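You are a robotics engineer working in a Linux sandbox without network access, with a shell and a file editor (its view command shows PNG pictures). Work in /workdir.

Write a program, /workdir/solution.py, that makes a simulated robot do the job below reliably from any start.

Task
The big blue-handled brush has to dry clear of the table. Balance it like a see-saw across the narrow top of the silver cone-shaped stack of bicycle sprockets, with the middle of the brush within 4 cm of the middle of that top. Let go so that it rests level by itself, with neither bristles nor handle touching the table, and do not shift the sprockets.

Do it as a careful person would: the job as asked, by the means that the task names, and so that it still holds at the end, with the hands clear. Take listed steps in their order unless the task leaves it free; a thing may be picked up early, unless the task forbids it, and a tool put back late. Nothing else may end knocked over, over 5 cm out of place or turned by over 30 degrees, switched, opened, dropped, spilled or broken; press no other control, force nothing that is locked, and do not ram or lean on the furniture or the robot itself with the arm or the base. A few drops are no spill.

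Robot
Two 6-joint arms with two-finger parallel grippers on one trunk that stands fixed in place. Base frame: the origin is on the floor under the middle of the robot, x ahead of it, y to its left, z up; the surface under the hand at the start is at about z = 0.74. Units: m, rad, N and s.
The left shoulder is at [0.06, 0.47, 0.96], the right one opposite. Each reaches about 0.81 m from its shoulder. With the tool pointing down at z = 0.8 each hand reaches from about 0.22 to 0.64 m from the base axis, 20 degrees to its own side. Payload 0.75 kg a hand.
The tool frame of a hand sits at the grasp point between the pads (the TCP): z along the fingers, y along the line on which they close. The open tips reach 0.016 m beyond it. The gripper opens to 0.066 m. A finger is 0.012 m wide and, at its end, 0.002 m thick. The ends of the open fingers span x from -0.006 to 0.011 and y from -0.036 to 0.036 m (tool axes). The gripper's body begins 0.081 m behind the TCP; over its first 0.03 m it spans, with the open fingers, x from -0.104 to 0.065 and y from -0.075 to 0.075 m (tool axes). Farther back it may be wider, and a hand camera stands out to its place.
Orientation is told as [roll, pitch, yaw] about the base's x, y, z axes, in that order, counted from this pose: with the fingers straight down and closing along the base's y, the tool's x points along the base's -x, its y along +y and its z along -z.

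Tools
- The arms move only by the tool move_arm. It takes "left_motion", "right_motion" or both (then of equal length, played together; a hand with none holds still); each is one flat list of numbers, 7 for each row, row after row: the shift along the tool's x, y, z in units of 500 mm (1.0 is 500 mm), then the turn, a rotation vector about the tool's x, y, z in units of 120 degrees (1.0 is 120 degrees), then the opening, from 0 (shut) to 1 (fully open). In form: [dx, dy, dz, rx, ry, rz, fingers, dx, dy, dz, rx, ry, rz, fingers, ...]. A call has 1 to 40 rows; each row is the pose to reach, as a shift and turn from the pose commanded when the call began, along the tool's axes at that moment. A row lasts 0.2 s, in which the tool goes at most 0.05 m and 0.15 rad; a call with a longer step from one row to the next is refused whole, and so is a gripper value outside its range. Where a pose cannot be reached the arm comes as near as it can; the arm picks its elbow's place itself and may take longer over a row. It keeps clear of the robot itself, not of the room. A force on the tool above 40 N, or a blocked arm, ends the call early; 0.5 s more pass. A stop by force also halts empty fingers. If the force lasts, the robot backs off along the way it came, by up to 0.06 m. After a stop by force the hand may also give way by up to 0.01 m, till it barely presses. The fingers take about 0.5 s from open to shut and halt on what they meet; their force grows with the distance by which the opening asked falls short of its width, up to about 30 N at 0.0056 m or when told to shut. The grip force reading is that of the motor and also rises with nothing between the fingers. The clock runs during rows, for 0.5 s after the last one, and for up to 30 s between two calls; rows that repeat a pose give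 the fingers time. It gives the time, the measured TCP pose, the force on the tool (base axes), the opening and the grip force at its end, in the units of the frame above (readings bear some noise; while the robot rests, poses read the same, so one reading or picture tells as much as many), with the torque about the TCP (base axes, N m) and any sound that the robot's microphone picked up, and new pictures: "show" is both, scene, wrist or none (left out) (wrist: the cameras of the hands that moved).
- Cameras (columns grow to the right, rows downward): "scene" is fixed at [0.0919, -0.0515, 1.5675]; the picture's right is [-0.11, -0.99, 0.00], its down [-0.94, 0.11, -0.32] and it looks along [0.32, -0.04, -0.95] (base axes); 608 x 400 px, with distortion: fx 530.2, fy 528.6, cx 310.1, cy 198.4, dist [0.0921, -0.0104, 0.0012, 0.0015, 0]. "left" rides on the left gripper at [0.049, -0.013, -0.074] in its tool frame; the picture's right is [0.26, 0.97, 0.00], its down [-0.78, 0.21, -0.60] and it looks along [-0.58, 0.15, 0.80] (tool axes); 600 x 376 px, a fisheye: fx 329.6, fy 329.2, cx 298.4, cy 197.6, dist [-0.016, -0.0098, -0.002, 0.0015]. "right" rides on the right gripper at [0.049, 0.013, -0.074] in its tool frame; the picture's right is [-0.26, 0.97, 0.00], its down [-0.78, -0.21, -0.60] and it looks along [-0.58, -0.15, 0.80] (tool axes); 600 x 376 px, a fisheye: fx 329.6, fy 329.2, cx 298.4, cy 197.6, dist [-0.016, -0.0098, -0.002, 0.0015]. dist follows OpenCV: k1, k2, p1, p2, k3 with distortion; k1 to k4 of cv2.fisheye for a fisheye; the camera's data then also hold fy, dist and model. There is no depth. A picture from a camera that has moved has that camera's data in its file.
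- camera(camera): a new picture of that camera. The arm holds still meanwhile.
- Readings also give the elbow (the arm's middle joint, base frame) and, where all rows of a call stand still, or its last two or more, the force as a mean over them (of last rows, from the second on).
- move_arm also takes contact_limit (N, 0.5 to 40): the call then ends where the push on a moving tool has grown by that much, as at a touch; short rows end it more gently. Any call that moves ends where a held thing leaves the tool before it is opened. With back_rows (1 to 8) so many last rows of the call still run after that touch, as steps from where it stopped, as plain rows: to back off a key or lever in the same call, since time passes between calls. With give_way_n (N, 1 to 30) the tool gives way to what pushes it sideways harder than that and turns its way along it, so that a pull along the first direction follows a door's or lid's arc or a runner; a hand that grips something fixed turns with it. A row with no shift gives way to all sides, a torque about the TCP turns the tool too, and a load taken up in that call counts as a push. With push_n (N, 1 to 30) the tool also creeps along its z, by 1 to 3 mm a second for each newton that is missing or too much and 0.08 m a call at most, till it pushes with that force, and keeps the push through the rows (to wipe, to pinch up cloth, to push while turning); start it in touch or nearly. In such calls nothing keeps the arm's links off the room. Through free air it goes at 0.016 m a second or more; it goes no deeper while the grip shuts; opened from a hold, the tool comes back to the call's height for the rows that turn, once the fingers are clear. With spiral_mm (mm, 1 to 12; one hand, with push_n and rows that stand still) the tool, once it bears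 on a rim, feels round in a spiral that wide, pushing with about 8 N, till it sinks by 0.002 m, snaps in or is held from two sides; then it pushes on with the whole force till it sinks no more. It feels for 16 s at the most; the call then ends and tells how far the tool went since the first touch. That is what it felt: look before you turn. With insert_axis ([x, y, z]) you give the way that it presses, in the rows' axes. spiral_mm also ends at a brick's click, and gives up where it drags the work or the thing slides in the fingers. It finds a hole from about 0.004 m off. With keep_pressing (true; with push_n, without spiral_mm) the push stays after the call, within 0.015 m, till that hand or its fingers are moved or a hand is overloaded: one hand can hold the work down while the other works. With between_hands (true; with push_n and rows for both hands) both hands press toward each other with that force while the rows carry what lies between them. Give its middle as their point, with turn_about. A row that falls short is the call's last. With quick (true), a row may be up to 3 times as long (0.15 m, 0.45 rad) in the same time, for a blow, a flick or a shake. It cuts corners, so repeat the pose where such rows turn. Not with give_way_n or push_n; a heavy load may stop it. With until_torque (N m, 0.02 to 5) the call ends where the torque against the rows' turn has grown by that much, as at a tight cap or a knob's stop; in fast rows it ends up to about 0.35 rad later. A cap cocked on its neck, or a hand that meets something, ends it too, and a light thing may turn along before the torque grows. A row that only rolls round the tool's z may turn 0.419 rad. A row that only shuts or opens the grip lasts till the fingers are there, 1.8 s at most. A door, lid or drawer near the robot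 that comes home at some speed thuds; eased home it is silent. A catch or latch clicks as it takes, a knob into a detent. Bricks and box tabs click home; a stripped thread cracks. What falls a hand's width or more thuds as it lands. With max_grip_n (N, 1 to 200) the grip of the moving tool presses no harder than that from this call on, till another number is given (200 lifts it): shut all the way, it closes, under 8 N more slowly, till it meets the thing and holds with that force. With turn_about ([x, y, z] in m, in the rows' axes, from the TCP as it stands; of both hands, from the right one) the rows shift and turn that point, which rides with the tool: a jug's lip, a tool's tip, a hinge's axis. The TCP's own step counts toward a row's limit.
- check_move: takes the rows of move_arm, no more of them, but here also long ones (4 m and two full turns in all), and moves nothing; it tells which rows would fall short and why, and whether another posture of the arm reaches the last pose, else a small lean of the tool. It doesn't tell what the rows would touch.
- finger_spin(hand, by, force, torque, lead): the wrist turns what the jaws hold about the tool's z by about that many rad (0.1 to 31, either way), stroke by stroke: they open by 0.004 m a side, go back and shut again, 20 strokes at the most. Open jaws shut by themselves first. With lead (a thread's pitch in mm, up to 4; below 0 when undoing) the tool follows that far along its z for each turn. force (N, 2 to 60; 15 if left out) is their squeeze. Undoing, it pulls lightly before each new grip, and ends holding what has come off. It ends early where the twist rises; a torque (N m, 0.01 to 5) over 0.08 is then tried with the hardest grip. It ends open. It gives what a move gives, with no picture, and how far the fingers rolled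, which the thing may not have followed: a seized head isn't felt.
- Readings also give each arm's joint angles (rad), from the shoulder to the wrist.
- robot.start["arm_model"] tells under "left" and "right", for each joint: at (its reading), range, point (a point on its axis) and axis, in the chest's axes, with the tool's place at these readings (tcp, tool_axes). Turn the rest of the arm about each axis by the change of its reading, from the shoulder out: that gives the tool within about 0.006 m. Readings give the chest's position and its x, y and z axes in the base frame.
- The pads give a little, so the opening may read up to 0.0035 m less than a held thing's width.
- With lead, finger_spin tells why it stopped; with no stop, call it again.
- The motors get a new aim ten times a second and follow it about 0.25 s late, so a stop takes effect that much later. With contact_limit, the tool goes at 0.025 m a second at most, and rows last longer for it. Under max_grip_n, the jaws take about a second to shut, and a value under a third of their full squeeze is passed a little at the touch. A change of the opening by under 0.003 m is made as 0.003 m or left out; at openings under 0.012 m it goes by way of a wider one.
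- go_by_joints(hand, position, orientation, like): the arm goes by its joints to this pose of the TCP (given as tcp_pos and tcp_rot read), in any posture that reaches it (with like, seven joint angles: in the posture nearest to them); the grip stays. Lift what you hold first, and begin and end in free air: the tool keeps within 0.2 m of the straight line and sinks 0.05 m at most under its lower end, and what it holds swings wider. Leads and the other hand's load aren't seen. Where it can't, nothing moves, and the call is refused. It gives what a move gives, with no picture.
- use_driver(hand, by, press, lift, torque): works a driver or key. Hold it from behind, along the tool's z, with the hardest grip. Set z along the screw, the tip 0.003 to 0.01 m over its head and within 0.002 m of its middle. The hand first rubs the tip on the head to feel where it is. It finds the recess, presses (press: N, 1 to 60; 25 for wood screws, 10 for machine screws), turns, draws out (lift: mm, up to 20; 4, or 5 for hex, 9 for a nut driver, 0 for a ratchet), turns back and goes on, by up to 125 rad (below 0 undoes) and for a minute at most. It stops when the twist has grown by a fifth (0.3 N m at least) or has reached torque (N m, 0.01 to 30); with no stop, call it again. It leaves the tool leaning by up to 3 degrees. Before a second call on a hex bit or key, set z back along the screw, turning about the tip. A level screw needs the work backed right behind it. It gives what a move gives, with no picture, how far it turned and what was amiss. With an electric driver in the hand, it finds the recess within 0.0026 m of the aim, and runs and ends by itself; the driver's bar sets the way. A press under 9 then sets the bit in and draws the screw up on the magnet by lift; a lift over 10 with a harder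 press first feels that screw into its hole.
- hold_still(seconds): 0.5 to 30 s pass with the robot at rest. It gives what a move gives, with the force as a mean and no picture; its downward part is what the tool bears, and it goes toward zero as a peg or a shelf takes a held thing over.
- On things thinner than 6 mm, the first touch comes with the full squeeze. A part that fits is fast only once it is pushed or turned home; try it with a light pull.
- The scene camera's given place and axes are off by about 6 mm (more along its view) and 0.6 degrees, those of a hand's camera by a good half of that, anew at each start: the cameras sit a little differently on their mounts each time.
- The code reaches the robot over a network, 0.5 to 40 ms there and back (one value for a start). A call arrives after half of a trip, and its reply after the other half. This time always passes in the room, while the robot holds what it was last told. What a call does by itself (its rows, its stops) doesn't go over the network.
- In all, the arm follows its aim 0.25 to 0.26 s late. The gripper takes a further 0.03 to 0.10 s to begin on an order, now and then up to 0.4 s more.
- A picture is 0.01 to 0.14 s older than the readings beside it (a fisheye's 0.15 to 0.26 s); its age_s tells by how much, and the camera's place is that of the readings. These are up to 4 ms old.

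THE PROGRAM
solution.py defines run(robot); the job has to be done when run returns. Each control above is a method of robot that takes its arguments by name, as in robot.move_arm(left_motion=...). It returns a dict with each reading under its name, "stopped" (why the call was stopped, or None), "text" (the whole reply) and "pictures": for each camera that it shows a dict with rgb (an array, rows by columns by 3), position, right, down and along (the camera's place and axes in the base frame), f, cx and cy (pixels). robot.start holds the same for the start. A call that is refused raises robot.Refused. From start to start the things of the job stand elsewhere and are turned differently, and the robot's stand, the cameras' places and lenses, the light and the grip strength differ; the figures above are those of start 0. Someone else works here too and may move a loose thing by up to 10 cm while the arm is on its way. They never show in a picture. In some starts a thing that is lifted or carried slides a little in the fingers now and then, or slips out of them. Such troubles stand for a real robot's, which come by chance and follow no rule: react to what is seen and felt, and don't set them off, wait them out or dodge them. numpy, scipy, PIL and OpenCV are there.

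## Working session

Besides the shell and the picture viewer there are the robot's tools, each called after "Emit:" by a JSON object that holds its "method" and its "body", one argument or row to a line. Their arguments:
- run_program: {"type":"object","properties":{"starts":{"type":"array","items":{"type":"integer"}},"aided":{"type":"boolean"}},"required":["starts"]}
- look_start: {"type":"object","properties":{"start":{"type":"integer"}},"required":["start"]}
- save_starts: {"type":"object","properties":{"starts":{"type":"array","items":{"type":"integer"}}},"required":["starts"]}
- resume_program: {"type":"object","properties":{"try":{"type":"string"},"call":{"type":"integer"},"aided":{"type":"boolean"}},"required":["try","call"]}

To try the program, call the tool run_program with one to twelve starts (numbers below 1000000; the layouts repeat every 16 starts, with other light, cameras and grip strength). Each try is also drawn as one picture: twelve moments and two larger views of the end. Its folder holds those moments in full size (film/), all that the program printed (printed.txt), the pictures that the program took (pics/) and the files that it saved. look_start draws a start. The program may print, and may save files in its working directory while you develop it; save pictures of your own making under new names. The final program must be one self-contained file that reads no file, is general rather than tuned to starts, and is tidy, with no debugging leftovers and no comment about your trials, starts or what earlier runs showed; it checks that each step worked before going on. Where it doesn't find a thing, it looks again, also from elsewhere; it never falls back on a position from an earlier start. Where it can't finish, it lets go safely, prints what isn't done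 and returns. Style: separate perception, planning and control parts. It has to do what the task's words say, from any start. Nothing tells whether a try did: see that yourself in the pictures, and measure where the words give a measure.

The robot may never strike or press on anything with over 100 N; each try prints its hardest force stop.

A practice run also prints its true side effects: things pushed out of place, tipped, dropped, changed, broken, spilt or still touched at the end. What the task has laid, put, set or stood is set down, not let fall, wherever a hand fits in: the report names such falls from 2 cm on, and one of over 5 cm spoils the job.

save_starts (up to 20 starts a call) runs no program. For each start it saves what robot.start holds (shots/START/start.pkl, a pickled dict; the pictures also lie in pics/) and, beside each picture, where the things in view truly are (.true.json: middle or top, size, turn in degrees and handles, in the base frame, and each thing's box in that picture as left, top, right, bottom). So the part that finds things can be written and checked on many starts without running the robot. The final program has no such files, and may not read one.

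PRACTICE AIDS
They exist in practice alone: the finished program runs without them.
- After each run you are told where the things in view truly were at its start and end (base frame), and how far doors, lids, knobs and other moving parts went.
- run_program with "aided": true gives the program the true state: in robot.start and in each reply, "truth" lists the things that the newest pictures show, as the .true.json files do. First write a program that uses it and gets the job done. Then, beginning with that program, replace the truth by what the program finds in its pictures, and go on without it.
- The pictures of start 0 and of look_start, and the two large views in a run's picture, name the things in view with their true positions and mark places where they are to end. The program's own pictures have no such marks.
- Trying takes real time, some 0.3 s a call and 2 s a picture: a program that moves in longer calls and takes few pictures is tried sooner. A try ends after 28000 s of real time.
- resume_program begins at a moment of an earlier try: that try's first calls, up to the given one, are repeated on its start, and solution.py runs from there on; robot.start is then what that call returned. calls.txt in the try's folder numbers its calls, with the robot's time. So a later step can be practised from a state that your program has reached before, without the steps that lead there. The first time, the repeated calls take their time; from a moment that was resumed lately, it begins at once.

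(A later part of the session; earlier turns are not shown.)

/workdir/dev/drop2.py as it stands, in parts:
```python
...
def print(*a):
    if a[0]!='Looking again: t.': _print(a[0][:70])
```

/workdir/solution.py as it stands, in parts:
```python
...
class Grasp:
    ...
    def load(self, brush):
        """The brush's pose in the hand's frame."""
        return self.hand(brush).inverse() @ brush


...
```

View /workdir/pics/m.png

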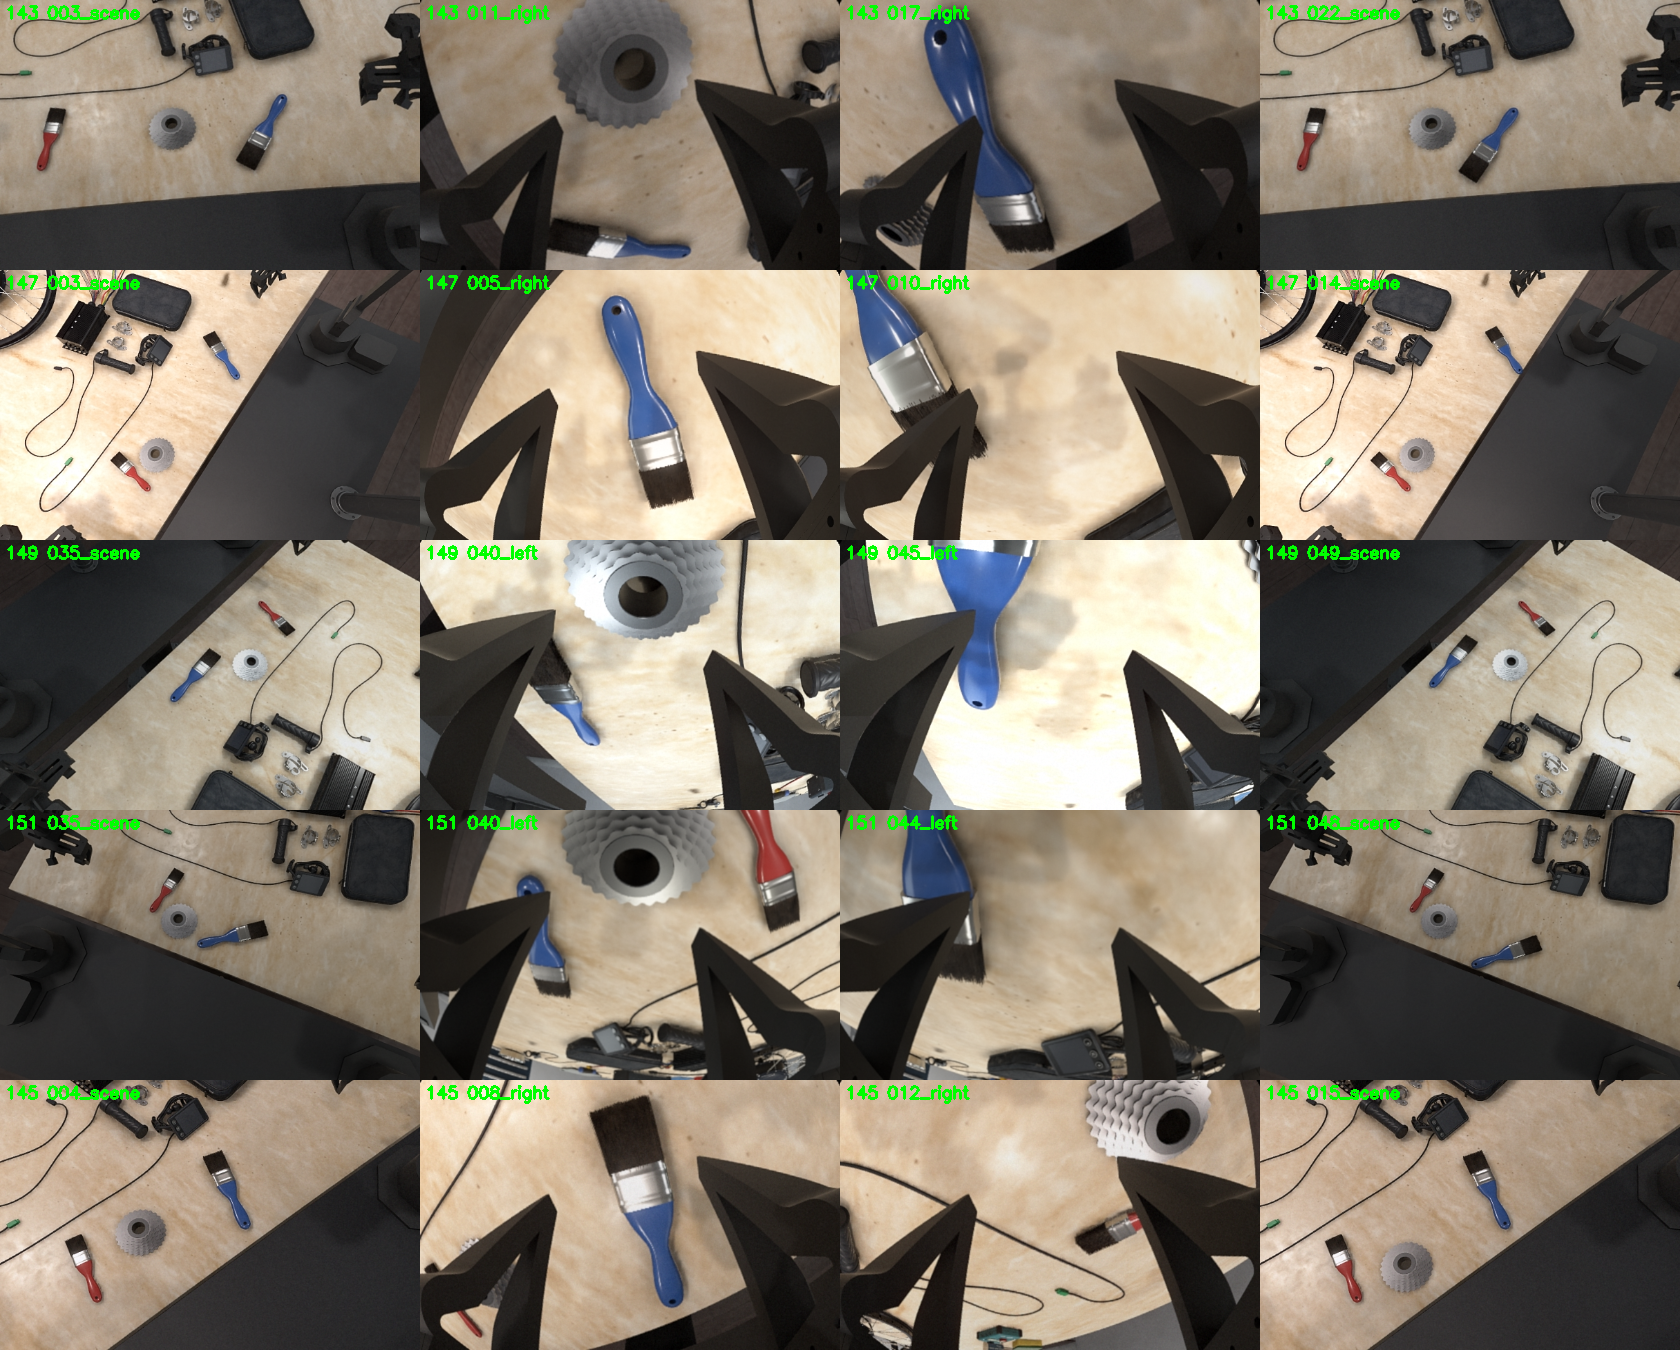

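Emit:
{"method": "run_program", "body": {
  "starts": [152,153,154,155,156,157,158,159,160,161,162,163]
}}

```text
start 152: the program ran to its end; ended at 53 s after 34 calls; force stops 0; side effects: none; picture: runs/028_start152/film.png
truly, at the start (base frame, m): degreasing brush middle [0.28, -0.139, 0.748], turned -43.0 degrees; freewheel middle [0.315, 0.118, 0.757], turned -38.0 degrees; grease brush middle [0.38, 0.22, 0.746], turned -10.0 degrees; freewheel sprockets middle [0.315, 0.118, 0.752], turned to 0.0 degrees (shut 0.0, open 360.0); plus key middle [0.566, -0.154, 0.785], slid to -0.0 (shut 0.0, open 0.002); power key middle [0.553, -0.156, 0.771], slid to -0.0 (shut 0.0, open 0.002); minus key middle [0.54, -0.158, 0.757], slid to -0.0 (shut 0.0, open 0.002); handlebar display middle [0.583, -0.181, 0.767], turned -90.0 degrees; display plug middle [0.575, 0.296, 0.744], turned 180.0 degrees; zip slider middle [0.608, -0.287, 0.765], slid to 0.0 (shut 0.0, open 0.197); display lead middle [0.573, -0.061, 0.752]; throttle lead middle [0.714, 0.152, 0.744]; throttle grip middle [0.654, -0.069, 0.76], turned to -0.0 degrees (shut 0.0, open 65.0); hose clamp middle [0.719, -0.146, 0.75], turned -90.0 degrees; case lid middle [0.718, -0.362, 0.78], turned to -0.0 degrees (shut 0.0, open 170.0); torque arm middle [0.728, -0.135, 0.742], turned -90.0 degrees
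truly, at the end (base frame, m): degreasing brush middle [0.315, 0.119, 0.782], turned -96.0 degrees; freewheel middle [0.315, 0.118, 0.757], turned -38.0 degrees; grease brush middle [0.38, 0.22, 0.746], turned -10.0 degrees; display plug middle [0.575, 0.296, 0.744], turned 180.0 degrees; freewheel sprockets middle [0.315, 0.118, 0.752], turned to -0.0 degrees (shut 0.0, open 360.0); handlebar display middle [0.583, -0.181, 0.767], turned -90.0 degrees; minus key middle [0.54, -0.158, 0.757], slid to -0.0 (shut 0.0, open 0.002); power key middle [0.553, -0.156, 0.771], slid to -0.0 (shut 0.0, open 0.002); plus key middle [0.566, -0.154, 0.785], slid to -0.0 (shut 0.0, open 0.002); case lid middle [0.718, -0.362, 0.78], turned to -0.0 degrees (shut 0.0, open 170.0); zip case middle [0.718, -0.362, 0.754], turned -78.0 degrees
truly, parts that move: freewheel sprockets turns from 0 (shut) to 360 (open) degrees: 0 at the start, 0 to 0 on the way, -0 at the end; plus key slides from 0 (shut) to 2 (open) mm: -0 at the start, -0 to -0 on the way, -0 at the end; power key slides from 0 (shut) to 2 (open) mm: -0 at the start, -0 to -0 on the way, -0 at the end; minus key slides from 0 (shut) to 2 (open) mm: -0 at the start, -0 to -0 on the way, -0 at the end; zip slider slides from 0 (shut) to 197 (open) mm: 0 at the start, 0 to 0 on the way, 0 at the end; throttle grip turns from 0 (shut) to 65 (open) degrees: -0 at the start, -0 to -0 on the way, -0 at the end; case lid turns from 0 (shut) to 170 (open) degrees: -0 at the start, -0 to -0 on the way, -0 at the end; left clamp band turns from 0 (shut) to 15 (open) degrees: -0 at the start, -0 to -0 on the way, -0 at the end
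Done: the brush rests level on the sprocket stack.

start 153: the program ran to its end; ended at 55 s after 36 calls; force stops 0; side effects: none; picture: runs/028_start153/film.png
truly, at the start (base frame, m): degreasing brush middle [0.347, -0.133, 0.748], turned 42.0 degrees; freewheel middle [0.42, 0.022, 0.757], turned -7.0 degrees; plus key middle [0.566, -0.104, 0.785], slid to -0.0 (shut 0.0, open 0.002); handlebar display middle [0.583, -0.131, 0.767], turned -90.0 degrees; power key middle [0.553, -0.106, 0.771], slid to -0.0 (shut 0.0, open 0.002); zip slider middle [0.608, -0.237, 0.765], slid to 0.0 (shut 0.0, open 0.197); minus key middle [0.54, -0.107, 0.757], slid to -0.0 (shut 0.0, open 0.002); freewheel sprockets middle [0.42, 0.022, 0.752], turned to 0.0 degrees (shut 0.0, open 360.0); grease brush middle [0.38, 0.27, 0.746], turned -10.0 degrees; display lead middle [0.573, -0.011, 0.752]; case lid middle [0.718, -0.312, 0.78], turned to -0.0 degrees (shut 0.0, open 170.0); zip case middle [0.718, -0.312, 0.754], turned -78.0 degrees; throttle grip middle [0.654, -0.019, 0.76], turned to -0.0 degrees (shut 0.0, open 65.0); hose clamp middle [0.719, -0.096, 0.75], turned -90.0 degrees; hose clamp middle [0.749, -0.161, 0.75], turned -90.0 degrees; axle plate middle [0.751, -0.167, 0.742], turned -90.0 degrees
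truly, at the end (base frame, m): degreasing brush middle [0.418, 0.028, 0.782], turned -89.0 degrees; freewheel middle [0.42, 0.022, 0.757], turned -7.0 degrees; grease brush middle [0.38, 0.27, 0.746], turned -10.0 degrees; display plug middle [0.575, 0.346, 0.744], turned 180.0 degrees; zip slider middle [0.608, -0.237, 0.765], slid to 0.0 (shut 0.0, open 0.197); handlebar display middle [0.583, -0.131, 0.767], turned -90.0 degrees; case lid middle [0.718, -0.312, 0.78], turned to -0.0 degrees (shut 0.0, open 170.0)
truly, parts that move: plus key slides from 0 (shut) to 2 (open) mm: -0 at the start, -0 to -0 on the way, -0 at the end; power key slides from 0 (shut) to 2 (open) mm: -0 at the start, -0 to -0 on the way, -0 at the end; zip slider slides from 0 (shut) to 197 (open) mm: 0 at the start, 0 to 0 on the way, 0 at the end; minus key slides from 0 (shut) to 2 (open) mm: -0 at the start, -0 to -0 on the way, -0 at the end; freewheel sprockets turns from 0 (shut) to 360 (open) degrees: 0 at the start, 0 to 0 on the way, -0 at the end; case lid turns from 0 (shut) to 170 (open) degrees: -0 at the start, -0 to -0 on the way, -0 at the end; throttle grip turns from 0 (shut) to 65 (open) degrees: -0 at the start, -0 to -0 on the way, -0 at the end; left clamp screw turns from 0 (shut) to 360 (open) degrees: 0 at the start, 0 to 0 on the way, 0 at the end
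Done: the brush rests level on the sprocket stack.

start 154: the program ran to its end; ended at 85 s after 57 calls; force stops 0; side effects: none; picture: runs/028_start154/film.png
truly, at the start (base frame, m): degreasing brush middle [0.291, -0.143, 0.748], turned -149.0 degrees; freewheel middle [0.395, 0.116, 0.757], turned 14.0 degrees; freewheel sprockets middle [0.395, 0.116, 0.752], turned to 0.0 degrees (shut 0.0, open 360.0); grease brush middle [0.38, 0.32, 0.746], turned -10.0 degrees; display lead middle [0.573, 0.039, 0.752]; plus key middle [0.566, -0.054, 0.785], slid to -0.0 (shut 0.0, open 0.002); power key middle [0.553, -0.056, 0.771], slid to -0.0 (shut 0.0, open 0.002); minus key middle [0.54, -0.058, 0.757], slid to -0.0 (shut 0.0, open 0.002); throttle grip middle [0.654, 0.031, 0.76], turned to -0.0 degrees (shut 0.0, open 65.0); handlebar display middle [0.583, -0.081, 0.767], turned -90.0 degrees; throttle lead middle [0.714, 0.252, 0.744]; zip slider middle [0.608, -0.187, 0.765], slid to 0.0 (shut 0.0, open 0.197); twist throttle middle [0.73, 0.035, 0.761], turned -78.0 degrees; torque arm middle [0.728, -0.035, 0.742], turned -90.0 degrees; hose clamp middle [0.719, -0.046, 0.75], turned -90.0 degrees; left clamp band middle [0.739, -0.043, 0.75], turned to -0.0 degrees (shut 0.0, open 15.0)
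truly, at the end (base frame, m): degreasing brush middle [0.399, 0.116, 0.782], turned -125.0 degrees; freewheel middle [0.395, 0.116, 0.757], turned 14.0 degrees; grease brush middle [0.38, 0.32, 0.746], turned -10.0 degrees; display plug middle [0.575, 0.396, 0.744], turned 180.0 degrees; freewheel sprockets middle [0.395, 0.116, 0.752], turned to -0.0 degrees (shut 0.0, open 360.0); cut-off brake middle [0.618, -0.708, 0.756], turned -90.0 degrees; zip slider middle [0.608, -0.187, 0.765], slid to 0.0 (shut 0.0, open 0.197)
truly, parts that move: freewheel sprockets turns from 0 (shut) to 360 (open) degrees: 0 at the start, 0 to 0 on the way, -0 at the end; plus key slides from 0 (shut) to 2 (open) mm: -0 at the start, -0 to -0 on the way, -0 at the end; power key slides from 0 (shut) to 2 (open) mm: -0 at the start, -0 to -0 on the way, -0 at the end; minus key slides from 0 (shut) to 2 (open) mm: -0 at the start, -0 to -0 on the way, -0 at the end; throttle grip turns from 0 (shut) to 65 (open) degrees: -0 at the start, -0 to -0 on the way, -0 at the end; zip slider slides from 0 (shut) to 197 (open) mm: 0 at the start, 0 to 0 on the way, 0 at the end; left clamp band turns from 0 (shut) to 15 (open) degrees: -0 at the start, -0 to -0 on the way, -0 at the end; left clamp screw turns from 0 (shut) to 360 (open) degrees: 0 at the start, 0 to 0 on the way, 0 at the end
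Done: the brush rests level on the sprocket stack.

start 155: the program ran to its end; ended at 72 s after 41 calls; force stops 0; side effects: none; picture: runs/028_start155/film.png
truly, at the start (base frame, m): degreasing brush middle [0.392, -0.232, 0.748], turned 155.0 degrees; freewheel middle [0.373, 0.012, 0.757], turned -46.0 degrees; freewheel sprockets middle [0.373, 0.012, 0.752], turned to 0.0 degrees (shut 0.0, open 360.0); grease brush middle [0.43, 0.22, 0.746], turned -10.0 degrees; zip slider middle [0.658, -0.287, 0.765], slid to 0.0 (shut 0.0, open 0.197); handlebar display middle [0.633, -0.181, 0.767], turned -90.0 degrees; power key middle [0.603, -0.156, 0.771], slid to -0.0 (shut 0.0, open 0.002); plus key middle [0.616, -0.154, 0.785], slid to -0.0 (shut 0.0, open 0.002); display lead middle [0.623, -0.061, 0.752]; minus key middle [0.59, -0.157, 0.757], slid to -0.0 (shut 0.0, open 0.002); case lid middle [0.768, -0.362, 0.78], turned to -0.0 degrees (shut 0.0, open 170.0); zip case middle [0.768, -0.362, 0.754], turned -78.0 degrees; throttle grip middle [0.704, -0.069, 0.76], turned to -0.0 degrees (shut 0.0, open 65.0); display plug middle [0.625, 0.296, 0.744], turned 180.0 degrees
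truly, at the end (base frame, m): degreasing brush middle [0.376, 0.017, 0.782], turned -96.0 degrees; freewheel middle [0.373, 0.012, 0.757], turned -46.0 degrees; grease brush middle [0.43, 0.22, 0.746], turned -10.0 degrees; display plug middle [0.625, 0.296, 0.744], turned 180.0 degrees; zip slider middle [0.658, -0.287, 0.765], slid to 0.0 (shut 0.0, open 0.197); handlebar display middle [0.633, -0.181, 0.767], turned -90.0 degrees; minus key middle [0.59, -0.157, 0.757], slid to -0.0 (shut 0.0, open 0.002); power key middle [0.603, -0.156, 0.771], slid to -0.0 (shut 0.0, open 0.002); plus key middle [0.616, -0.154, 0.785], slid to -0.0 (shut 0.0, open 0.002)
truly, parts that move: freewheel sprockets turns from 0 (shut) to 360 (open) degrees: 0 at the start, 0 to 0 on the way, -0 at the end; zip slider slides from 0 (shut) to 197 (open) mm: 0 at the start, 0 to 0 on the way, 0 at the end; power key slides from 0 (shut) to 2 (open) mm: -0 at the start, -0 to -0 on the way, -0 at the end; plus key slides from 0 (shut) to 2 (open) mm: -0 at the start, -0 to -0 on the way, -0 at the end; minus key slides from 0 (shut) to 2 (open) mm: -0 at the start, -0 to -0 on the way, -0 at the end; case lid turns from 0 (shut) to 170 (open) degrees: -0 at the start, -0 to -0 on the way, -0 at the end; throttle grip turns from 0 (shut) to 65 (open) degrees: -0 at the start, -0 to -0 on the way, -0 at the end; left clamp screw turns from 0 (shut) to 360 (open) degrees: 0 at the start, 0 to 0 on the way, 0 at the end
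Done: the brush rests level on the sprocket stack.

start 156: the program ran to its end; ended at 100 s after 67 calls; force stops 0; side effects: none; picture: runs/028_start156/film.png
truly, at the start (base frame, m): degreasing brush middle [0.31, -0.143, 0.748], turned 33.0 degrees; freewheel middle [0.32, 0.064, 0.757], turned 35.0 degrees; freewheel sprockets middle [0.32, 0.064, 0.752], turned to -0.0 degrees (shut 0.0, open 360.0); zip slider middle [0.608, -0.187, 0.765], slid to 0.0 (shut 0.0, open 0.197); handlebar display middle [0.583, -0.081, 0.767], turned -90.0 degrees; power key middle [0.553, -0.056, 0.771], slid to -0.0 (shut 0.0, open 0.002); plus key middle [0.566, -0.054, 0.785], slid to -0.0 (shut 0.0, open 0.002); minus key middle [0.54, -0.057, 0.757], slid to -0.0 (shut 0.0, open 0.002); grease brush middle [0.38, 0.32, 0.746], turned -10.0 degrees; case lid middle [0.718, -0.262, 0.78], turned to -0.0 degrees (shut 0.0, open 170.0); zip case middle [0.718, -0.262, 0.754], turned -78.0 degrees; display lead middle [0.573, 0.039, 0.752]; hose clamp middle [0.749, -0.111, 0.75], turned -90.0 degrees; axle plate middle [0.751, -0.117, 0.742], turned -90.0 degrees; hose clamp middle [0.719, -0.046, 0.75], turned -90.0 degrees; throttle grip middle [0.654, 0.031, 0.76], turned to -0.0 degrees (shut 0.0, open 65.0)
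truly, at the end (base frame, m): degreasing brush middle [0.407, 0.097, 0.782], turned -116.0 degrees; freewheel middle [0.403, 0.092, 0.757], turned 32.0 degrees; grease brush middle [0.38, 0.32, 0.746], turned -10.0 degrees; freewheel sprockets middle [0.403, 0.092, 0.752], turned to -0.7 degrees (shut 0.0, open 360.0); cut-off brake middle [0.618, -0.708, 0.756], turned -90.0 degrees; zip slider middle [0.608, -0.187, 0.765], slid to 0.0 (shut 0.0, open 0.197)
truly, parts that move: freewheel sprockets turns from 0 (shut) to 360 (open) degrees: -0 at the start, -0.7 to -0 on the way, -0.7 at the end; zip slider slides from 0 (shut) to 197 (open) mm: 0 at the start, 0 to 0 on the way, 0 at the end; power key slides from 0 (shut) to 2 (open) mm: -0 at the start, -0 to -0 on the way, -0 at the end; plus key slides from 0 (shut) to 2 (open) mm: -0 at the start, -0 to -0 on the way, -0 at the end; minus key slides from 0 (shut) to 2 (open) mm: -0 at the start, -0 to -0 on the way, -0 at the end; case lid turns from 0 (shut) to 170 (open) degrees: -0 at the start, -0 to -0 on the way, -0 at the end; throttle grip turns from 0 (shut) to 65 (open) degrees: -0 at the start, -0 to -0 on the way, -0 at the end; left clamp screw turns from 0 (shut) to 360 (open) degrees: 0 at the start, 0 to 0 on the way, 0 at the end
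Looking again: the stack is not where it was.
Done: the brush rests level on the sprocket stack.

start 157: the program ran to its end; ended at 93 s after 64 calls; force stops 0; side effects: none; picture: runs/028_start157/film.png
truly, at the start (base frame, m): degreasing brush middle [0.31, -0.193, 0.748], turned -117.0 degrees; freewheel middle [0.31, 0.151, 0.757], turned 28.0 degrees; plus key middle [0.516, -0.104, 0.785], slid to -0.0 (shut 0.0, open 0.002); power key middle [0.503, -0.106, 0.771], slid to -0.0 (shut 0.0, open 0.002); minus key middle [0.49, -0.108, 0.757], slid to -0.0 (shut 0.0, open 0.002); handlebar display middle [0.533, -0.131, 0.767], turned -90.0 degrees; freewheel sprockets middle [0.31, 0.151, 0.752], turned to 0.0 degrees (shut 0.0, open 360.0); zip slider middle [0.558, -0.237, 0.765], slid to 0.0 (shut 0.0, open 0.197); display lead middle [0.523, -0.011, 0.752]; grease brush middle [0.33, 0.27, 0.746], turned -10.0 degrees; throttle grip middle [0.604, -0.019, 0.76], turned to -0.0 degrees (shut 0.0, open 65.0); hose clamp middle [0.669, -0.096, 0.75], turned -90.0 degrees; torque arm middle [0.678, -0.085, 0.742], turned -90.0 degrees; case lid middle [0.668, -0.312, 0.78], turned to -0.0 degrees (shut 0.0, open 170.0); axle plate middle [0.681, -0.106, 0.742], turned -90.0 degrees; left clamp band middle [0.689, -0.093, 0.75], turned to -0.0 degrees (shut 0.0, open 15.0)
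truly, at the end (base frame, m): degreasing brush middle [0.306, 0.152, 0.782], turned -55.0 degrees; freewheel middle [0.31, 0.151, 0.757], turned 28.0 degrees; grease brush middle [0.33, 0.27, 0.746], turned -10.0 degrees; display plug middle [0.525, 0.346, 0.744], turned 180.0 degrees; zip slider middle [0.558, -0.237, 0.765], slid to 0.0 (shut 0.0, open 0.197); freewheel sprockets middle [0.31, 0.151, 0.752], turned to -0.0 degrees (shut 0.0, open 360.0); case lid middle [0.668, -0.312, 0.78], turned to -0.0 degrees (shut 0.0, open 170.0); zip case middle [0.668, -0.312, 0.754], turned -78.0 degrees; handlebar display middle [0.533, -0.131, 0.767], turned -90.0 degrees; cut-off brake middle [0.568, -0.758, 0.756], turned -90.0 degrees; minus key middle [0.49, -0.108, 0.757], slid to -0.0 (shut 0.0, open 0.002); power key middle [0.503, -0.106, 0.771], slid to -0.0 (shut 0.0, open 0.002); plus key middle [0.516, -0.104, 0.785], slid to -0.0 (shut 0.0, open 0.002)
truly, parts that move: plus key slides from 0 (shut) to 2 (open) mm: -0 at the start, -0 to -0 on the way, -0 at the end; power key slides from 0 (shut) to 2 (open) mm: -0 at the start, -0 to -0 on the way, -0 at the end; minus key slides from 0 (shut) to 2 (open) mm: -0 at the start, -0 to -0 on the way, -0 at the end; freewheel sprockets turns from 0 (shut) to 360 (open) degrees: 0 at the start, 0 to 0 on the way, -0 at the end; zip slider slides from 0 (shut) to 197 (open) mm: 0 at the start, 0 to 0 on the way, 0 at the end; throttle grip turns from 0 (shut) to 65 (open) degrees: -0 at the start, -0 to -0 on the way, -0 at the end; case lid turns from 0 (shut) to 170 (open) degrees: -0 at the start, -0 to -0 on the way, -0 at the end; left clamp band turns from 0 (shut) to 15 (open) degrees: -0 at the start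, -0 to -0 on the way, -0 at the end
Looking again: the brush has moved.
Done: the brush rests level on the sprocket stack.

start 158: the program ran to its end; ended at 85 s after 56 calls; force stops 0; side effects: none; picture: runs/028_start158/film.png
truly, at the start (base frame, m): degreasing brush middle [0.381, -0.104, 0.748], turned -68.0 degrees; freewheel middle [0.405, 0.137, 0.758], turned 3.0 degrees; freewheel sprockets middle [0.405, 0.137, 0.753], turned to 0.1 degrees (shut 0.0, open 360.0); plus key middle [0.516, -0.104, 0.785], slid to -0.0 (shut 0.0, open 0.002); power key middle [0.503, -0.106, 0.771], slid to -0.0 (shut 0.0, open 0.002); minus key middle [0.49, -0.108, 0.757], slid to -0.0 (shut 0.0, open 0.002); handlebar display middle [0.533, -0.131, 0.767], turned -90.0 degrees; grease brush middle [0.33, 0.27, 0.746], turned -10.0 degrees; zip slider middle [0.558, -0.237, 0.765], slid to 0.0 (shut 0.0, open 0.197); display lead middle [0.523, -0.011, 0.752]; display plug middle [0.525, 0.346, 0.744], turned 180.0 degrees; throttle grip middle [0.604, -0.019, 0.76], turned to -0.0 degrees (shut 0.0, open 65.0); throttle lead middle [0.664, 0.202, 0.744]; hose clamp middle [0.669, -0.096, 0.75], turned -90.0 degrees; torque arm middle [0.678, -0.085, 0.742], turned -90.0 degrees; axle plate middle [0.681, -0.106, 0.742], turned -90.0 degrees
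truly, at the end (base frame, m): degreasing brush middle [0.409, 0.141, 0.782], turned -120.0 degrees; freewheel middle [0.405, 0.137, 0.758], turned 3.0 degrees; grease brush middle [0.33, 0.27, 0.746], turned -10.0 degrees; display plug middle [0.525, 0.346, 0.744], turned 180.0 degrees; zip slider middle [0.558, -0.237, 0.765], slid to 0.0 (shut 0.0, open 0.197); freewheel sprockets middle [0.405, 0.137, 0.753], turned to 0.0 degrees (shut 0.0, open 360.0); case lid middle [0.668, -0.312, 0.78], turned to -0.0 degrees (shut 0.0, open 170.0); handlebar display middle [0.533, -0.131, 0.767], turned -90.0 degrees; zip case middle [0.668, -0.312, 0.754], turned -78.0 degrees; cut-off brake middle [0.568, -0.758, 0.756], turned -90.0 degrees; minus key middle [0.49, -0.108, 0.757], slid to -0.0 (shut 0.0, open 0.002); power key middle [0.503, -0.106, 0.771], slid to -0.0 (shut 0.0, open 0.002); plus key middle [0.516, -0.104, 0.785], slid to -0.0 (shut 0.0, open 0.002)
truly, parts that move: freewheel sprockets turns from 0 (shut) to 360 (open) degrees: 0.1 at the start, 0 to 0.1 on the way, 0 at the end; plus key slides from 0 (shut) to 2 (open) mm: -0 at the start, -0 to -0 on the way, -0 at the end; power key slides from 0 (shut) to 2 (open) mm: -0 at the start, -0 to -0 on the way, -0 at the end; minus key slides from 0 (shut) to 2 (open) mm: -0 at the start, -0 to -0 on the way, -0 at the end; zip slider slides from 0 (shut) to 197 (open) mm: 0 at the start, 0 to 0 on the way, 0 at the end; throttle grip turns from 0 (shut) to 65 (open) degrees: -0 at the start, -0 to -0 on the way, -0 at the end; case lid turns from 0 (shut) to 170 (open) degrees: -0 at the start, -0 to -0 on the way, -0 at the end; left clamp screw turns from 0 (shut) to 360 (open) degrees: 0 at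 the start, 0 to 0 on the way, 0 at the end
Done: the brush rests level on the sprocket stack.

start 159: the program ran to its end; ended at 109 s after 58 calls; force stops 0; side effects: none; picture: runs/028_start159/film.png
truly, at the start (base frame, m): degreasing brush middle [0.357, -0.259, 0.748], turned 147.0 degrees; freewheel middle [0.383, -0.029, 0.757], turned -169.0 degrees; freewheel sprockets middle [0.383, -0.029, 0.752], turned to 0.0 degrees (shut 0.0, open 360.0); minus key middle [0.54, -0.108, 0.757], slid to -0.0 (shut 0.0, open 0.002); power key middle [0.553, -0.106, 0.771], slid to -0.0 (shut 0.0, open 0.002); plus key middle [0.566, -0.104, 0.785], slid to -0.0 (shut 0.0, open 0.002); display lead middle [0.573, -0.011, 0.752]; zip slider middle [0.608, -0.237, 0.765], slid to 0.0 (shut 0.0, open 0.197); handlebar display middle [0.583, -0.131, 0.767], turned -90.0 degrees; grease brush middle [0.38, 0.27, 0.746], turned -10.0 degrees; throttle grip middle [0.654, -0.019, 0.76], turned to -0.0 degrees (shut 0.0, open 65.0); case lid middle [0.718, -0.312, 0.78], turned to -0.0 degrees (shut 0.0, open 170.0); zip case middle [0.718, -0.312, 0.754], turned -78.0 degrees
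truly, at the end (base frame, m): degreasing brush middle [0.384, -0.026, 0.782], turned -91.0 degrees; freewheel middle [0.383, -0.029, 0.757], turned -169.0 degrees; grease brush middle [0.38, 0.27, 0.746], turned -10.0 degrees; display plug middle [0.575, 0.346, 0.744], turned 180.0 degrees; zip slider middle [0.608, -0.237, 0.765], slid to 0.0 (shut 0.0, open 0.197); handlebar display middle [0.583, -0.131, 0.767], turned -90.0 degrees; case lid middle [0.718, -0.312, 0.78], turned to -0.0 degrees (shut 0.0, open 170.0)
truly, parts that move: freewheel sprockets turns from 0 (shut) to 360 (open) degrees: 0 at the start, 0 to 0 on the way, -0 at the end; minus key slides from 0 (shut) to 2 (open) mm: -0 at the start, -0 to -0 on the way, -0 at the end; power key slides from 0 (shut) to 2 (open) mm: -0 at the start, -0 to -0 on the way, -0 at the end; plus key slides from 0 (shut) to 2 (open) mm: -0 at the start, -0 to -0 on the way, -0 at the end; zip slider slides from 0 (shut) to 197 (open) mm: 0 at the start, 0 to 0 on the way, 0 at the end; throttle grip turns from 0 (shut) to 65 (open) degrees: -0 at the start, -0 to -0 on the way, -0 at the end; case lid turns from 0 (shut) to 170 (open) degrees: -0 at the start, -0 to -0 on the way, -0 at the end; left clamp screw turns from 0 (shut) to 360 (open) degrees: 0 at the start, 0 to 0 on the way, 0 at the end
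Looking again: the brush has moved.
Done: the brush rests level on the sprocket stack.

start 160: the program ran to its end; ended at 142 s after 94 calls; force stops 0; side effects: none; picture: runs/028_start160/film.png
truly, at the start (base frame, m): degreasing brush middle [0.385, -0.129, 0.748], turned 14.0 degrees; freewheel middle [0.425, 0.001, 0.757], turned -92.0 degrees; freewheel sprockets middle [0.425, 0.001, 0.752], turned to 0.0 degrees (shut 0.0, open 360.0); grease brush middle [0.38, 0.22, 0.746], turned -10.0 degrees; plus key middle [0.566, -0.154, 0.785], slid to -0.0 (shut 0.0, open 0.002); power key middle [0.553, -0.156, 0.771], slid to -0.0 (shut 0.0, open 0.002); minus key middle [0.54, -0.157, 0.757], slid to -0.0 (shut 0.0, open 0.002); handlebar display middle [0.583, -0.181, 0.767], turned -90.0 degrees; display lead middle [0.573, -0.061, 0.752]; zip slider middle [0.608, -0.287, 0.765], slid to 0.0 (shut 0.0, open 0.197); display plug middle [0.575, 0.296, 0.744], turned 180.0 degrees; throttle grip middle [0.654, -0.069, 0.76], turned to -0.0 degrees (shut 0.0, open 65.0); throttle lead middle [0.714, 0.153, 0.744]; case lid middle [0.718, -0.362, 0.78], turned to -0.0 degrees (shut 0.0, open 170.0); twist throttle middle [0.73, -0.065, 0.761], turned -78.0 degrees; left clamp screw middle [0.713, -0.164, 0.75], turned to 0.0 degrees (shut 0.0, open 360.0)
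truly, at the end (base frame, m): degreasing brush middle [0.427, 0.006, 0.782], turned -102.0 degrees; freewheel middle [0.425, 0.001, 0.757], turned -91.0 degrees; grease brush middle [0.38, 0.22, 0.746], turned -10.0 degrees; zip slider middle [0.608, -0.287, 0.765], slid to 0.0 (shut 0.0, open 0.197); handlebar display middle [0.583, -0.181, 0.767], turned -90.0 degrees; minus key middle [0.54, -0.157, 0.757], slid to -0.0 (shut 0.0, open 0.002); power key middle [0.553, -0.156, 0.771], slid to -0.0 (shut 0.0, open 0.002); plus key middle [0.566, -0.154, 0.785], slid to -0.0 (shut 0.0, open 0.002); case lid middle [0.718, -0.362, 0.78], turned to -0.0 degrees (shut 0.0, open 170.0); zip case middle [0.718, -0.362, 0.754], turned -78.0 degrees
truly, parts that move: freewheel sprockets turns from 0 (shut) to 360 (open) degrees: 0 at the start, 0 to 0 on the way, -0 at the end; plus key slides from 0 (shut) to 2 (open) mm: -0 at the start, -0 to -0 on the way, -0 at the end; power key slides from 0 (shut) to 2 (open) mm: -0 at the start, -0 to -0 on the way, -0 at the end; minus key slides from 0 (shut) to 2 (open) mm: -0 at the start, -0 to -0 on the way, -0 at the end; zip slider slides from 0 (shut) to 197 (open) mm: 0 at the start, 0 to 0 on the way, 0 at the end; throttle grip turns from 0 (shut) to 65 (open) degrees: -0 at the start, -0 to -0 on the way, -0 at the end; case lid turns from 0 (shut) to 170 (open) degrees: -0 at the start, -0 to -0 on the way, -0 at the end; left clamp screw turns from 0 (shut) to 360 (open) degrees: 0 at the start, 0 to 0 on the way, 0 at the end
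Looking again: the right arm stopped (stopped in row 5 (right hand): the held thing left the tool; the commanded pose is now the measured one).
Looking again: the right arm stopped (stopped in row 6 (right hand): the held thing left the tool; the commanded pose is now the measured one).
Looking again: the right arm stopped (stopped in row 6 (right hand): the held thing left the tool; the commanded pose is now the measured one).
Done: the brush rests level on the sprocket stack.

start 161: the program ran to its end; ended at 56 s after 35 calls; force stops 0; side effects: none; picture: runs/028_start161/film.png
truly, at the start (base frame, m): degreasing brush middle [0.345, -0.159, 0.748], turned -15.0 degrees; freewheel middle [0.38, 0.075, 0.757], turned 46.0 degrees; freewheel sprockets middle [0.38, 0.075, 0.752], turned to 0.0 degrees (shut 0.0, open 360.0); zip slider middle [0.608, -0.287, 0.765], slid to 0.0 (shut 0.0, open 0.197); grease brush middle [0.38, 0.22, 0.746], turned -10.0 degrees; handlebar display middle [0.583, -0.181, 0.767], turned -90.0 degrees; plus key middle [0.566, -0.154, 0.785], slid to -0.0 (shut 0.0, open 0.002); power key middle [0.553, -0.156, 0.771], slid to -0.0 (shut 0.0, open 0.002); minus key middle [0.54, -0.158, 0.757], slid to -0.0 (shut 0.0, open 0.002); display lead middle [0.573, -0.061, 0.752]; case lid middle [0.718, -0.362, 0.78], turned to -0.0 degrees (shut 0.0, open 170.0); zip case middle [0.718, -0.362, 0.754], turned -78.0 degrees; throttle grip middle [0.654, -0.069, 0.76], turned to -0.0 degrees (shut 0.0, open 65.0); right clamp screw middle [0.742, -0.23, 0.75], turned to -0.0 degrees (shut 0.0, open 360.0); left clamp screw middle [0.713, -0.165, 0.75], turned to 0.0 degrees (shut 0.0, open 360.0); hose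 clamp middle [0.749, -0.211, 0.75], turned -90.0 degrees
truly, at the end (base frame, m): degreasing brush middle [0.382, 0.077, 0.782], turned -121.0 degrees; freewheel middle [0.38, 0.075, 0.757], turned 46.0 degrees; grease brush middle [0.38, 0.22, 0.746], turned -10.0 degrees; zip slider middle [0.608, -0.287, 0.765], slid to 0.0 (shut 0.0, open 0.197); handlebar display middle [0.583, -0.181, 0.767], turned -90.0 degrees; minus key middle [0.54, -0.158, 0.757], slid to -0.0 (shut 0.0, open 0.002); power key middle [0.553, -0.156, 0.771], slid to -0.0 (shut 0.0, open 0.002); plus key middle [0.566, -0.154, 0.785], slid to -0.0 (shut 0.0, open 0.002); case lid middle [0.718, -0.362, 0.78], turned to -0.0 degrees (shut 0.0, open 170.0); freewheel sprockets middle [0.38, 0.075, 0.752], turned to -0.0 degrees (shut 0.0, open 360.0); zip case middle [0.718, -0.362, 0.754], turned -78.0 degrees
truly, parts that move: freewheel sprockets turns from 0 (shut) to 360 (open) degrees: 0 at the start, 0 to 0 on the way, -0 at the end; zip slider slides from 0 (shut) to 197 (open) mm: 0 at the start, 0 to 0 on the way, 0 at the end; plus key slides from 0 (shut) to 2 (open) mm: -0 at the start, -0 to -0 on the way, -0 at the end; power key slides from 0 (shut) to 2 (open) mm: -0 at the start, -0 to -0 on the way, -0 at the end; minus key slides from 0 (shut) to 2 (open) mm: -0 at the start, -0 to -0 on the way, -0 at the end; case lid turns from 0 (shut) to 170 (open) degrees: -0 at the start, -0 to -0 on the way, -0 at the end; throttle grip turns from 0 (shut) to 65 (open) degrees: -0 at the start, -0 to -0 on the way, -0 at the end; right clamp screw turns from 0 (shut) to 360 (open) degrees: -0 at the start, -0 to -0 on the way, -0 at the end
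Done: the brush rests level on the sprocket stack.

start 162: the program ran to its end; ended at 211 s after 118 calls; force stops 0; side effects: none; picture: runs/028_start162/film.png
truly, at the start (base frame, m): degreasing brush middle [0.359, -0.111, 0.748], turned -176.0 degrees; freewheel middle [0.272, 0.029, 0.757], turned 29.0 degrees; grease brush middle [0.38, 0.27, 0.746], turned -10.0 degrees; freewheel sprockets middle [0.272, 0.029, 0.752], turned to 0.0 degrees (shut 0.0, open 360.0); plus key middle [0.566, -0.104, 0.785], slid to -0.0 (shut 0.0, open 0.002); power key middle [0.553, -0.106, 0.771], slid to -0.0 (shut 0.0, open 0.002); minus key middle [0.54, -0.108, 0.757], slid to -0.0 (shut 0.0, open 0.002); handlebar display middle [0.583, -0.131, 0.767], turned -90.0 degrees; zip slider middle [0.608, -0.237, 0.765], slid to 0.0 (shut 0.0, open 0.197); display lead middle [0.573, -0.011, 0.752]; display plug middle [0.575, 0.346, 0.744], turned 180.0 degrees; throttle grip middle [0.654, -0.019, 0.76], turned to -0.0 degrees (shut 0.0, open 65.0); throttle lead middle [0.714, 0.202, 0.744]; case lid middle [0.718, -0.312, 0.78], turned to -0.0 degrees (shut 0.0, open 170.0); hose clamp middle [0.719, -0.096, 0.75], turned -90.0 degrees; zip case middle [0.718, -0.312, 0.754], turned -78.0 degrees
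truly, at the end (base frame, m): degreasing brush middle [0.276, 0.033, 0.782], turned -70.0 degrees; freewheel middle [0.272, 0.029, 0.757], turned 29.0 degrees; grease brush middle [0.38, 0.27, 0.746], turned -10.0 degrees; display plug middle [0.575, 0.346, 0.744], turned 180.0 degrees; zip slider middle [0.608, -0.237, 0.765], slid to 0.0 (shut 0.0, open 0.197); handlebar display middle [0.583, -0.131, 0.767], turned -90.0 degrees; case lid middle [0.718, -0.312, 0.78], turned to -0.0 degrees (shut 0.0, open 170.0); minus key middle [0.54, -0.108, 0.757], slid to -0.0 (shut 0.0, open 0.002)
truly, parts that move: freewheel sprockets turns from 0 (shut) to 360 (open) degrees: 0 at the start, 0 to 0 on the way, 0 at the end; plus key slides from 0 (shut) to 2 (open) mm: -0 at the start, -0 to -0 on the way, -0 at the end; power key slides from 0 (shut) to 2 (open) mm: -0 at the start, -0 to -0 on the way, -0 at the end; minus key slides from 0 (shut) to 2 (open) mm: -0 at the start, -0 to -0 on the way, -0 at the end; zip slider slides from 0 (shut) to 197 (open) mm: 0 at the start, 0 to 0 on the way, 0 at the end; throttle grip turns from 0 (shut) to 65 (open) degrees: -0 at the start, -0 to -0 on the way, -0 at the end; case lid turns from 0 (shut) to 170 (open) degrees: -0 at the start, -0 to -0 on the way, -0 at the end; left clamp band turns from 0 (shut) to 15 (open) degrees: -0 at the start, -0 to -0 on the way, -0 at the end
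Looking again: the brush does not sit firmly in the fingers.
Looking again: the right arm stopped (stopped in row 6 (right hand): the held thing left the tool; the commanded pose is now the measured one).
Looking again: the right arm stopped (stopped in row 7 (right hand): the held thing left the tool; the commanded pose is now the measured one).
Done: the brush rests level on the sprocket stack.

start 163: the program ran to its end; ended at 97 s after 64 calls; force stops 0; side effects: none; picture: runs/028_start163/film.png
truly, at the start (base frame, m): degreasing brush middle [0.359, -0.263, 0.748], turned -28.0 degrees; freewheel middle [0.345, 0.18, 0.757], turned -11.0 degrees; zip slider middle [0.608, -0.237, 0.765], slid to 0.0 (shut 0.0, open 0.197); freewheel sprockets middle [0.345, 0.18, 0.752], turned to 0.0 degrees (shut 0.0, open 360.0); handlebar display middle [0.583, -0.131, 0.767], turned -90.0 degrees; plus key middle [0.566, -0.104, 0.785], slid to -0.0 (shut 0.0, open 0.002); power key middle [0.553, -0.106, 0.771], slid to -0.0 (shut 0.0, open 0.002); grease brush middle [0.38, 0.27, 0.746], turned -10.0 degrees; minus key middle [0.54, -0.108, 0.757], slid to -0.0 (shut 0.0, open 0.002); case lid middle [0.718, -0.312, 0.78], turned to -0.0 degrees (shut 0.0, open 170.0); zip case middle [0.718, -0.312, 0.754], turned -78.0 degrees; display lead middle [0.573, -0.011, 0.752]; hose clamp middle [0.749, -0.161, 0.75], turned -90.0 degrees; axle plate middle [0.751, -0.167, 0.742], turned -90.0 degrees; torque arm middle [0.752, -0.15, 0.742], turned -90.0 degrees; hose clamp middle [0.719, -0.096, 0.75], turned -90.0 degrees
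truly, at the end (base frame, m): degreasing brush middle [0.388, 0.12, 0.782], turned -133.0 degrees; freewheel middle [0.382, 0.117, 0.757], turned -11.0 degrees; grease brush middle [0.38, 0.27, 0.746], turned -10.0 degrees; display plug middle [0.575, 0.346, 0.744], turned 180.0 degrees; freewheel sprockets middle [0.382, 0.117, 0.752], turned to 0.1 degrees (shut 0.0, open 360.0); zip slider middle [0.608, -0.237, 0.765], slid to 0.0 (shut 0.0, open 0.197); handlebar display middle [0.583, -0.131, 0.767], turned -90.0 degrees; case lid middle [0.718, -0.312, 0.78], turned to -0.0 degrees (shut 0.0, open 170.0)
truly, parts that move: zip slider slides from 0 (shut) to 197 (open) mm: 0 at the start, 0 to 0 on the way, 0 at the end; freewheel sprockets turns from 0 (shut) to 360 (open) degrees: 0 at the start, 0 to 0.1 on the way, 0.1 at the end; plus key slides from 0 (shut) to 2 (open) mm: -0 at the start, -0 to -0 on the way, -0 at the end; power key slides from 0 (shut) to 2 (open) mm: -0 at the start, -0 to -0 on the way, -0 at the end; minus key slides from 0 (shut) to 2 (open) mm: -0 at the start, -0 to -0 on the way, -0 at the end; case lid turns from 0 (shut) to 170 (open) degrees: -0 at the start, -0 to -0 on the way, -0 at the end; throttle grip turns from 0 (shut) to 65 (open) degrees: -0 at the start, -0 to -0 on the way, -0 at the end; left clamp band turns from 0 (shut) to 15 (open) degrees: -0 at the start, -0 to -0 on the way, -0 at the end
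Looking again: the stack is not where it was.
Done: the brush rests level on the sprocket stack.
```

View /workdir/runs/028_start162/film.png

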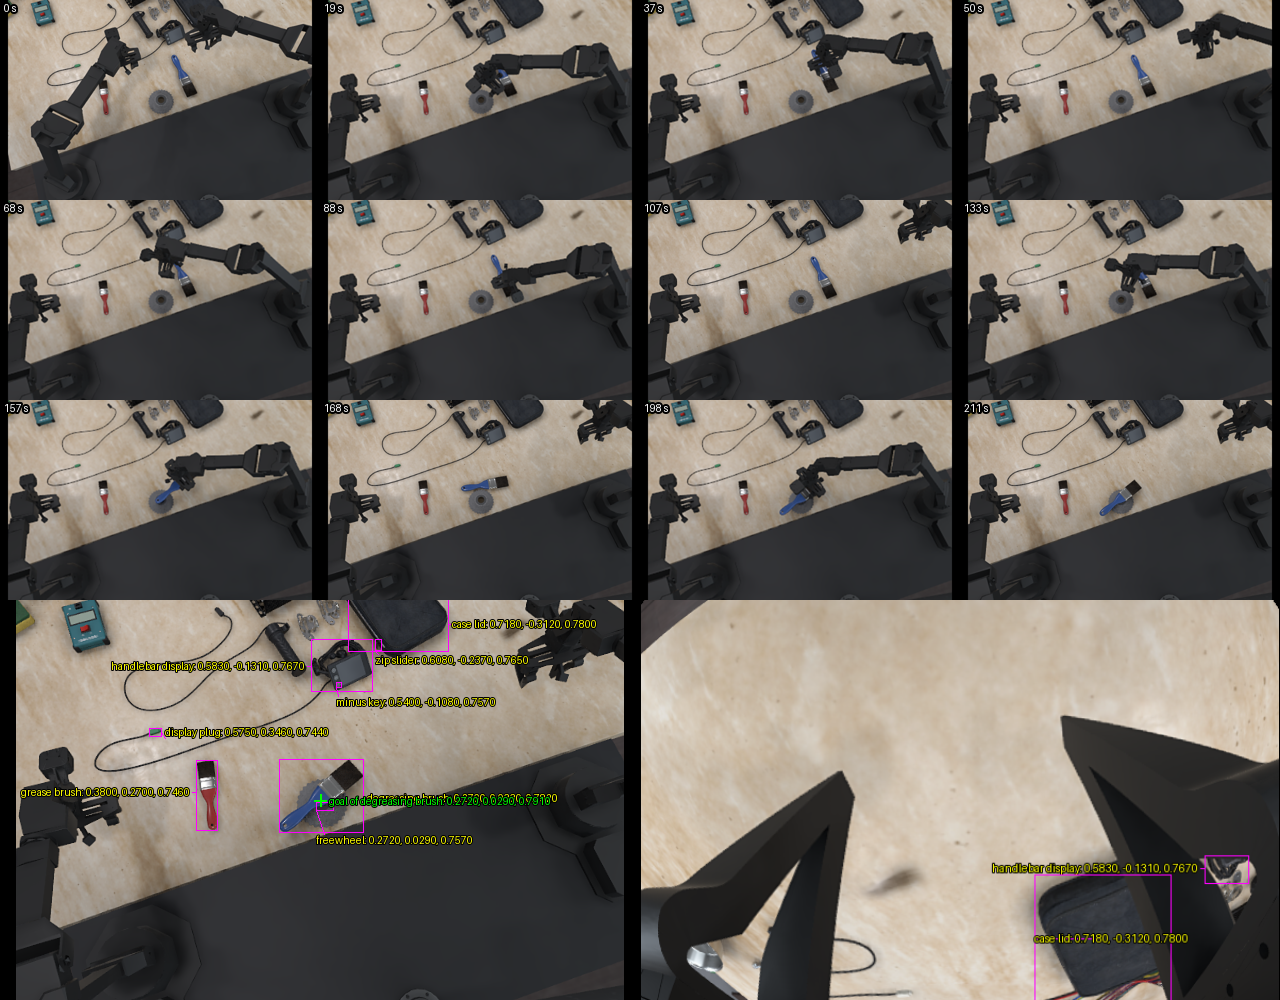

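```bash
cd /workdir; python3 - <<'E'
import cv2,numpy as np,glob,os,json
out=[]
for s in ('156','163'):
    fs=sorted(f for f in glob.glob(f'runs/028_start{s}/pics/*.png') if not os.path.basename(f).startswith('000'))
    sc=[i for i,f in enumerate(fs) if 'scene' in f]
    print(s,[os.path.basename(f)[:-4] for f in fs])
    for a,b in zip(sc,sc[1:]):
        if b-a==3:
            r=[]
            for f in fs[a:b+1]:
                im=cv2.resize(cv2.imread(f),(420,270)); j=json.load(open(f[:-4]+'.json'))
                cv2.putText(im,s+' '+os.path.basename(f)[:-4]+' z=%.2f'%j['position'][2],(5,18),0,0.55,(0,255,0),2); r.append(im)
            out.append(np.hstack(r))
cv2.imwrite('pics/m.png',np.vstack(out))
E
cmp solution.py dev/clean_027.py && cmp solution.py runs/028_start162/solution.py && echo same
```

```text
156 ['003_scene', '005_right', '008_right', '012_scene', '014_right', '020_right', '024_right', '026_right', '028_right', '032_right', '035_right', '046_scene', '048_left', '051_left', '054_left', '057_left', '059_left', '063_left', '067_left', '069_left', '077_left', '081_scene']
163 ['003_scene', '005_right', '009_right', '011_right', '014_right', '017_right', '020_right', '031_scene', '033_left', '036_left', '038_scene', '040_left', '043_left', '047_left', '049_left', '052_left', '055_left', '058_left', '062_left', '065_left', '073_left', '077_scene']
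same
```

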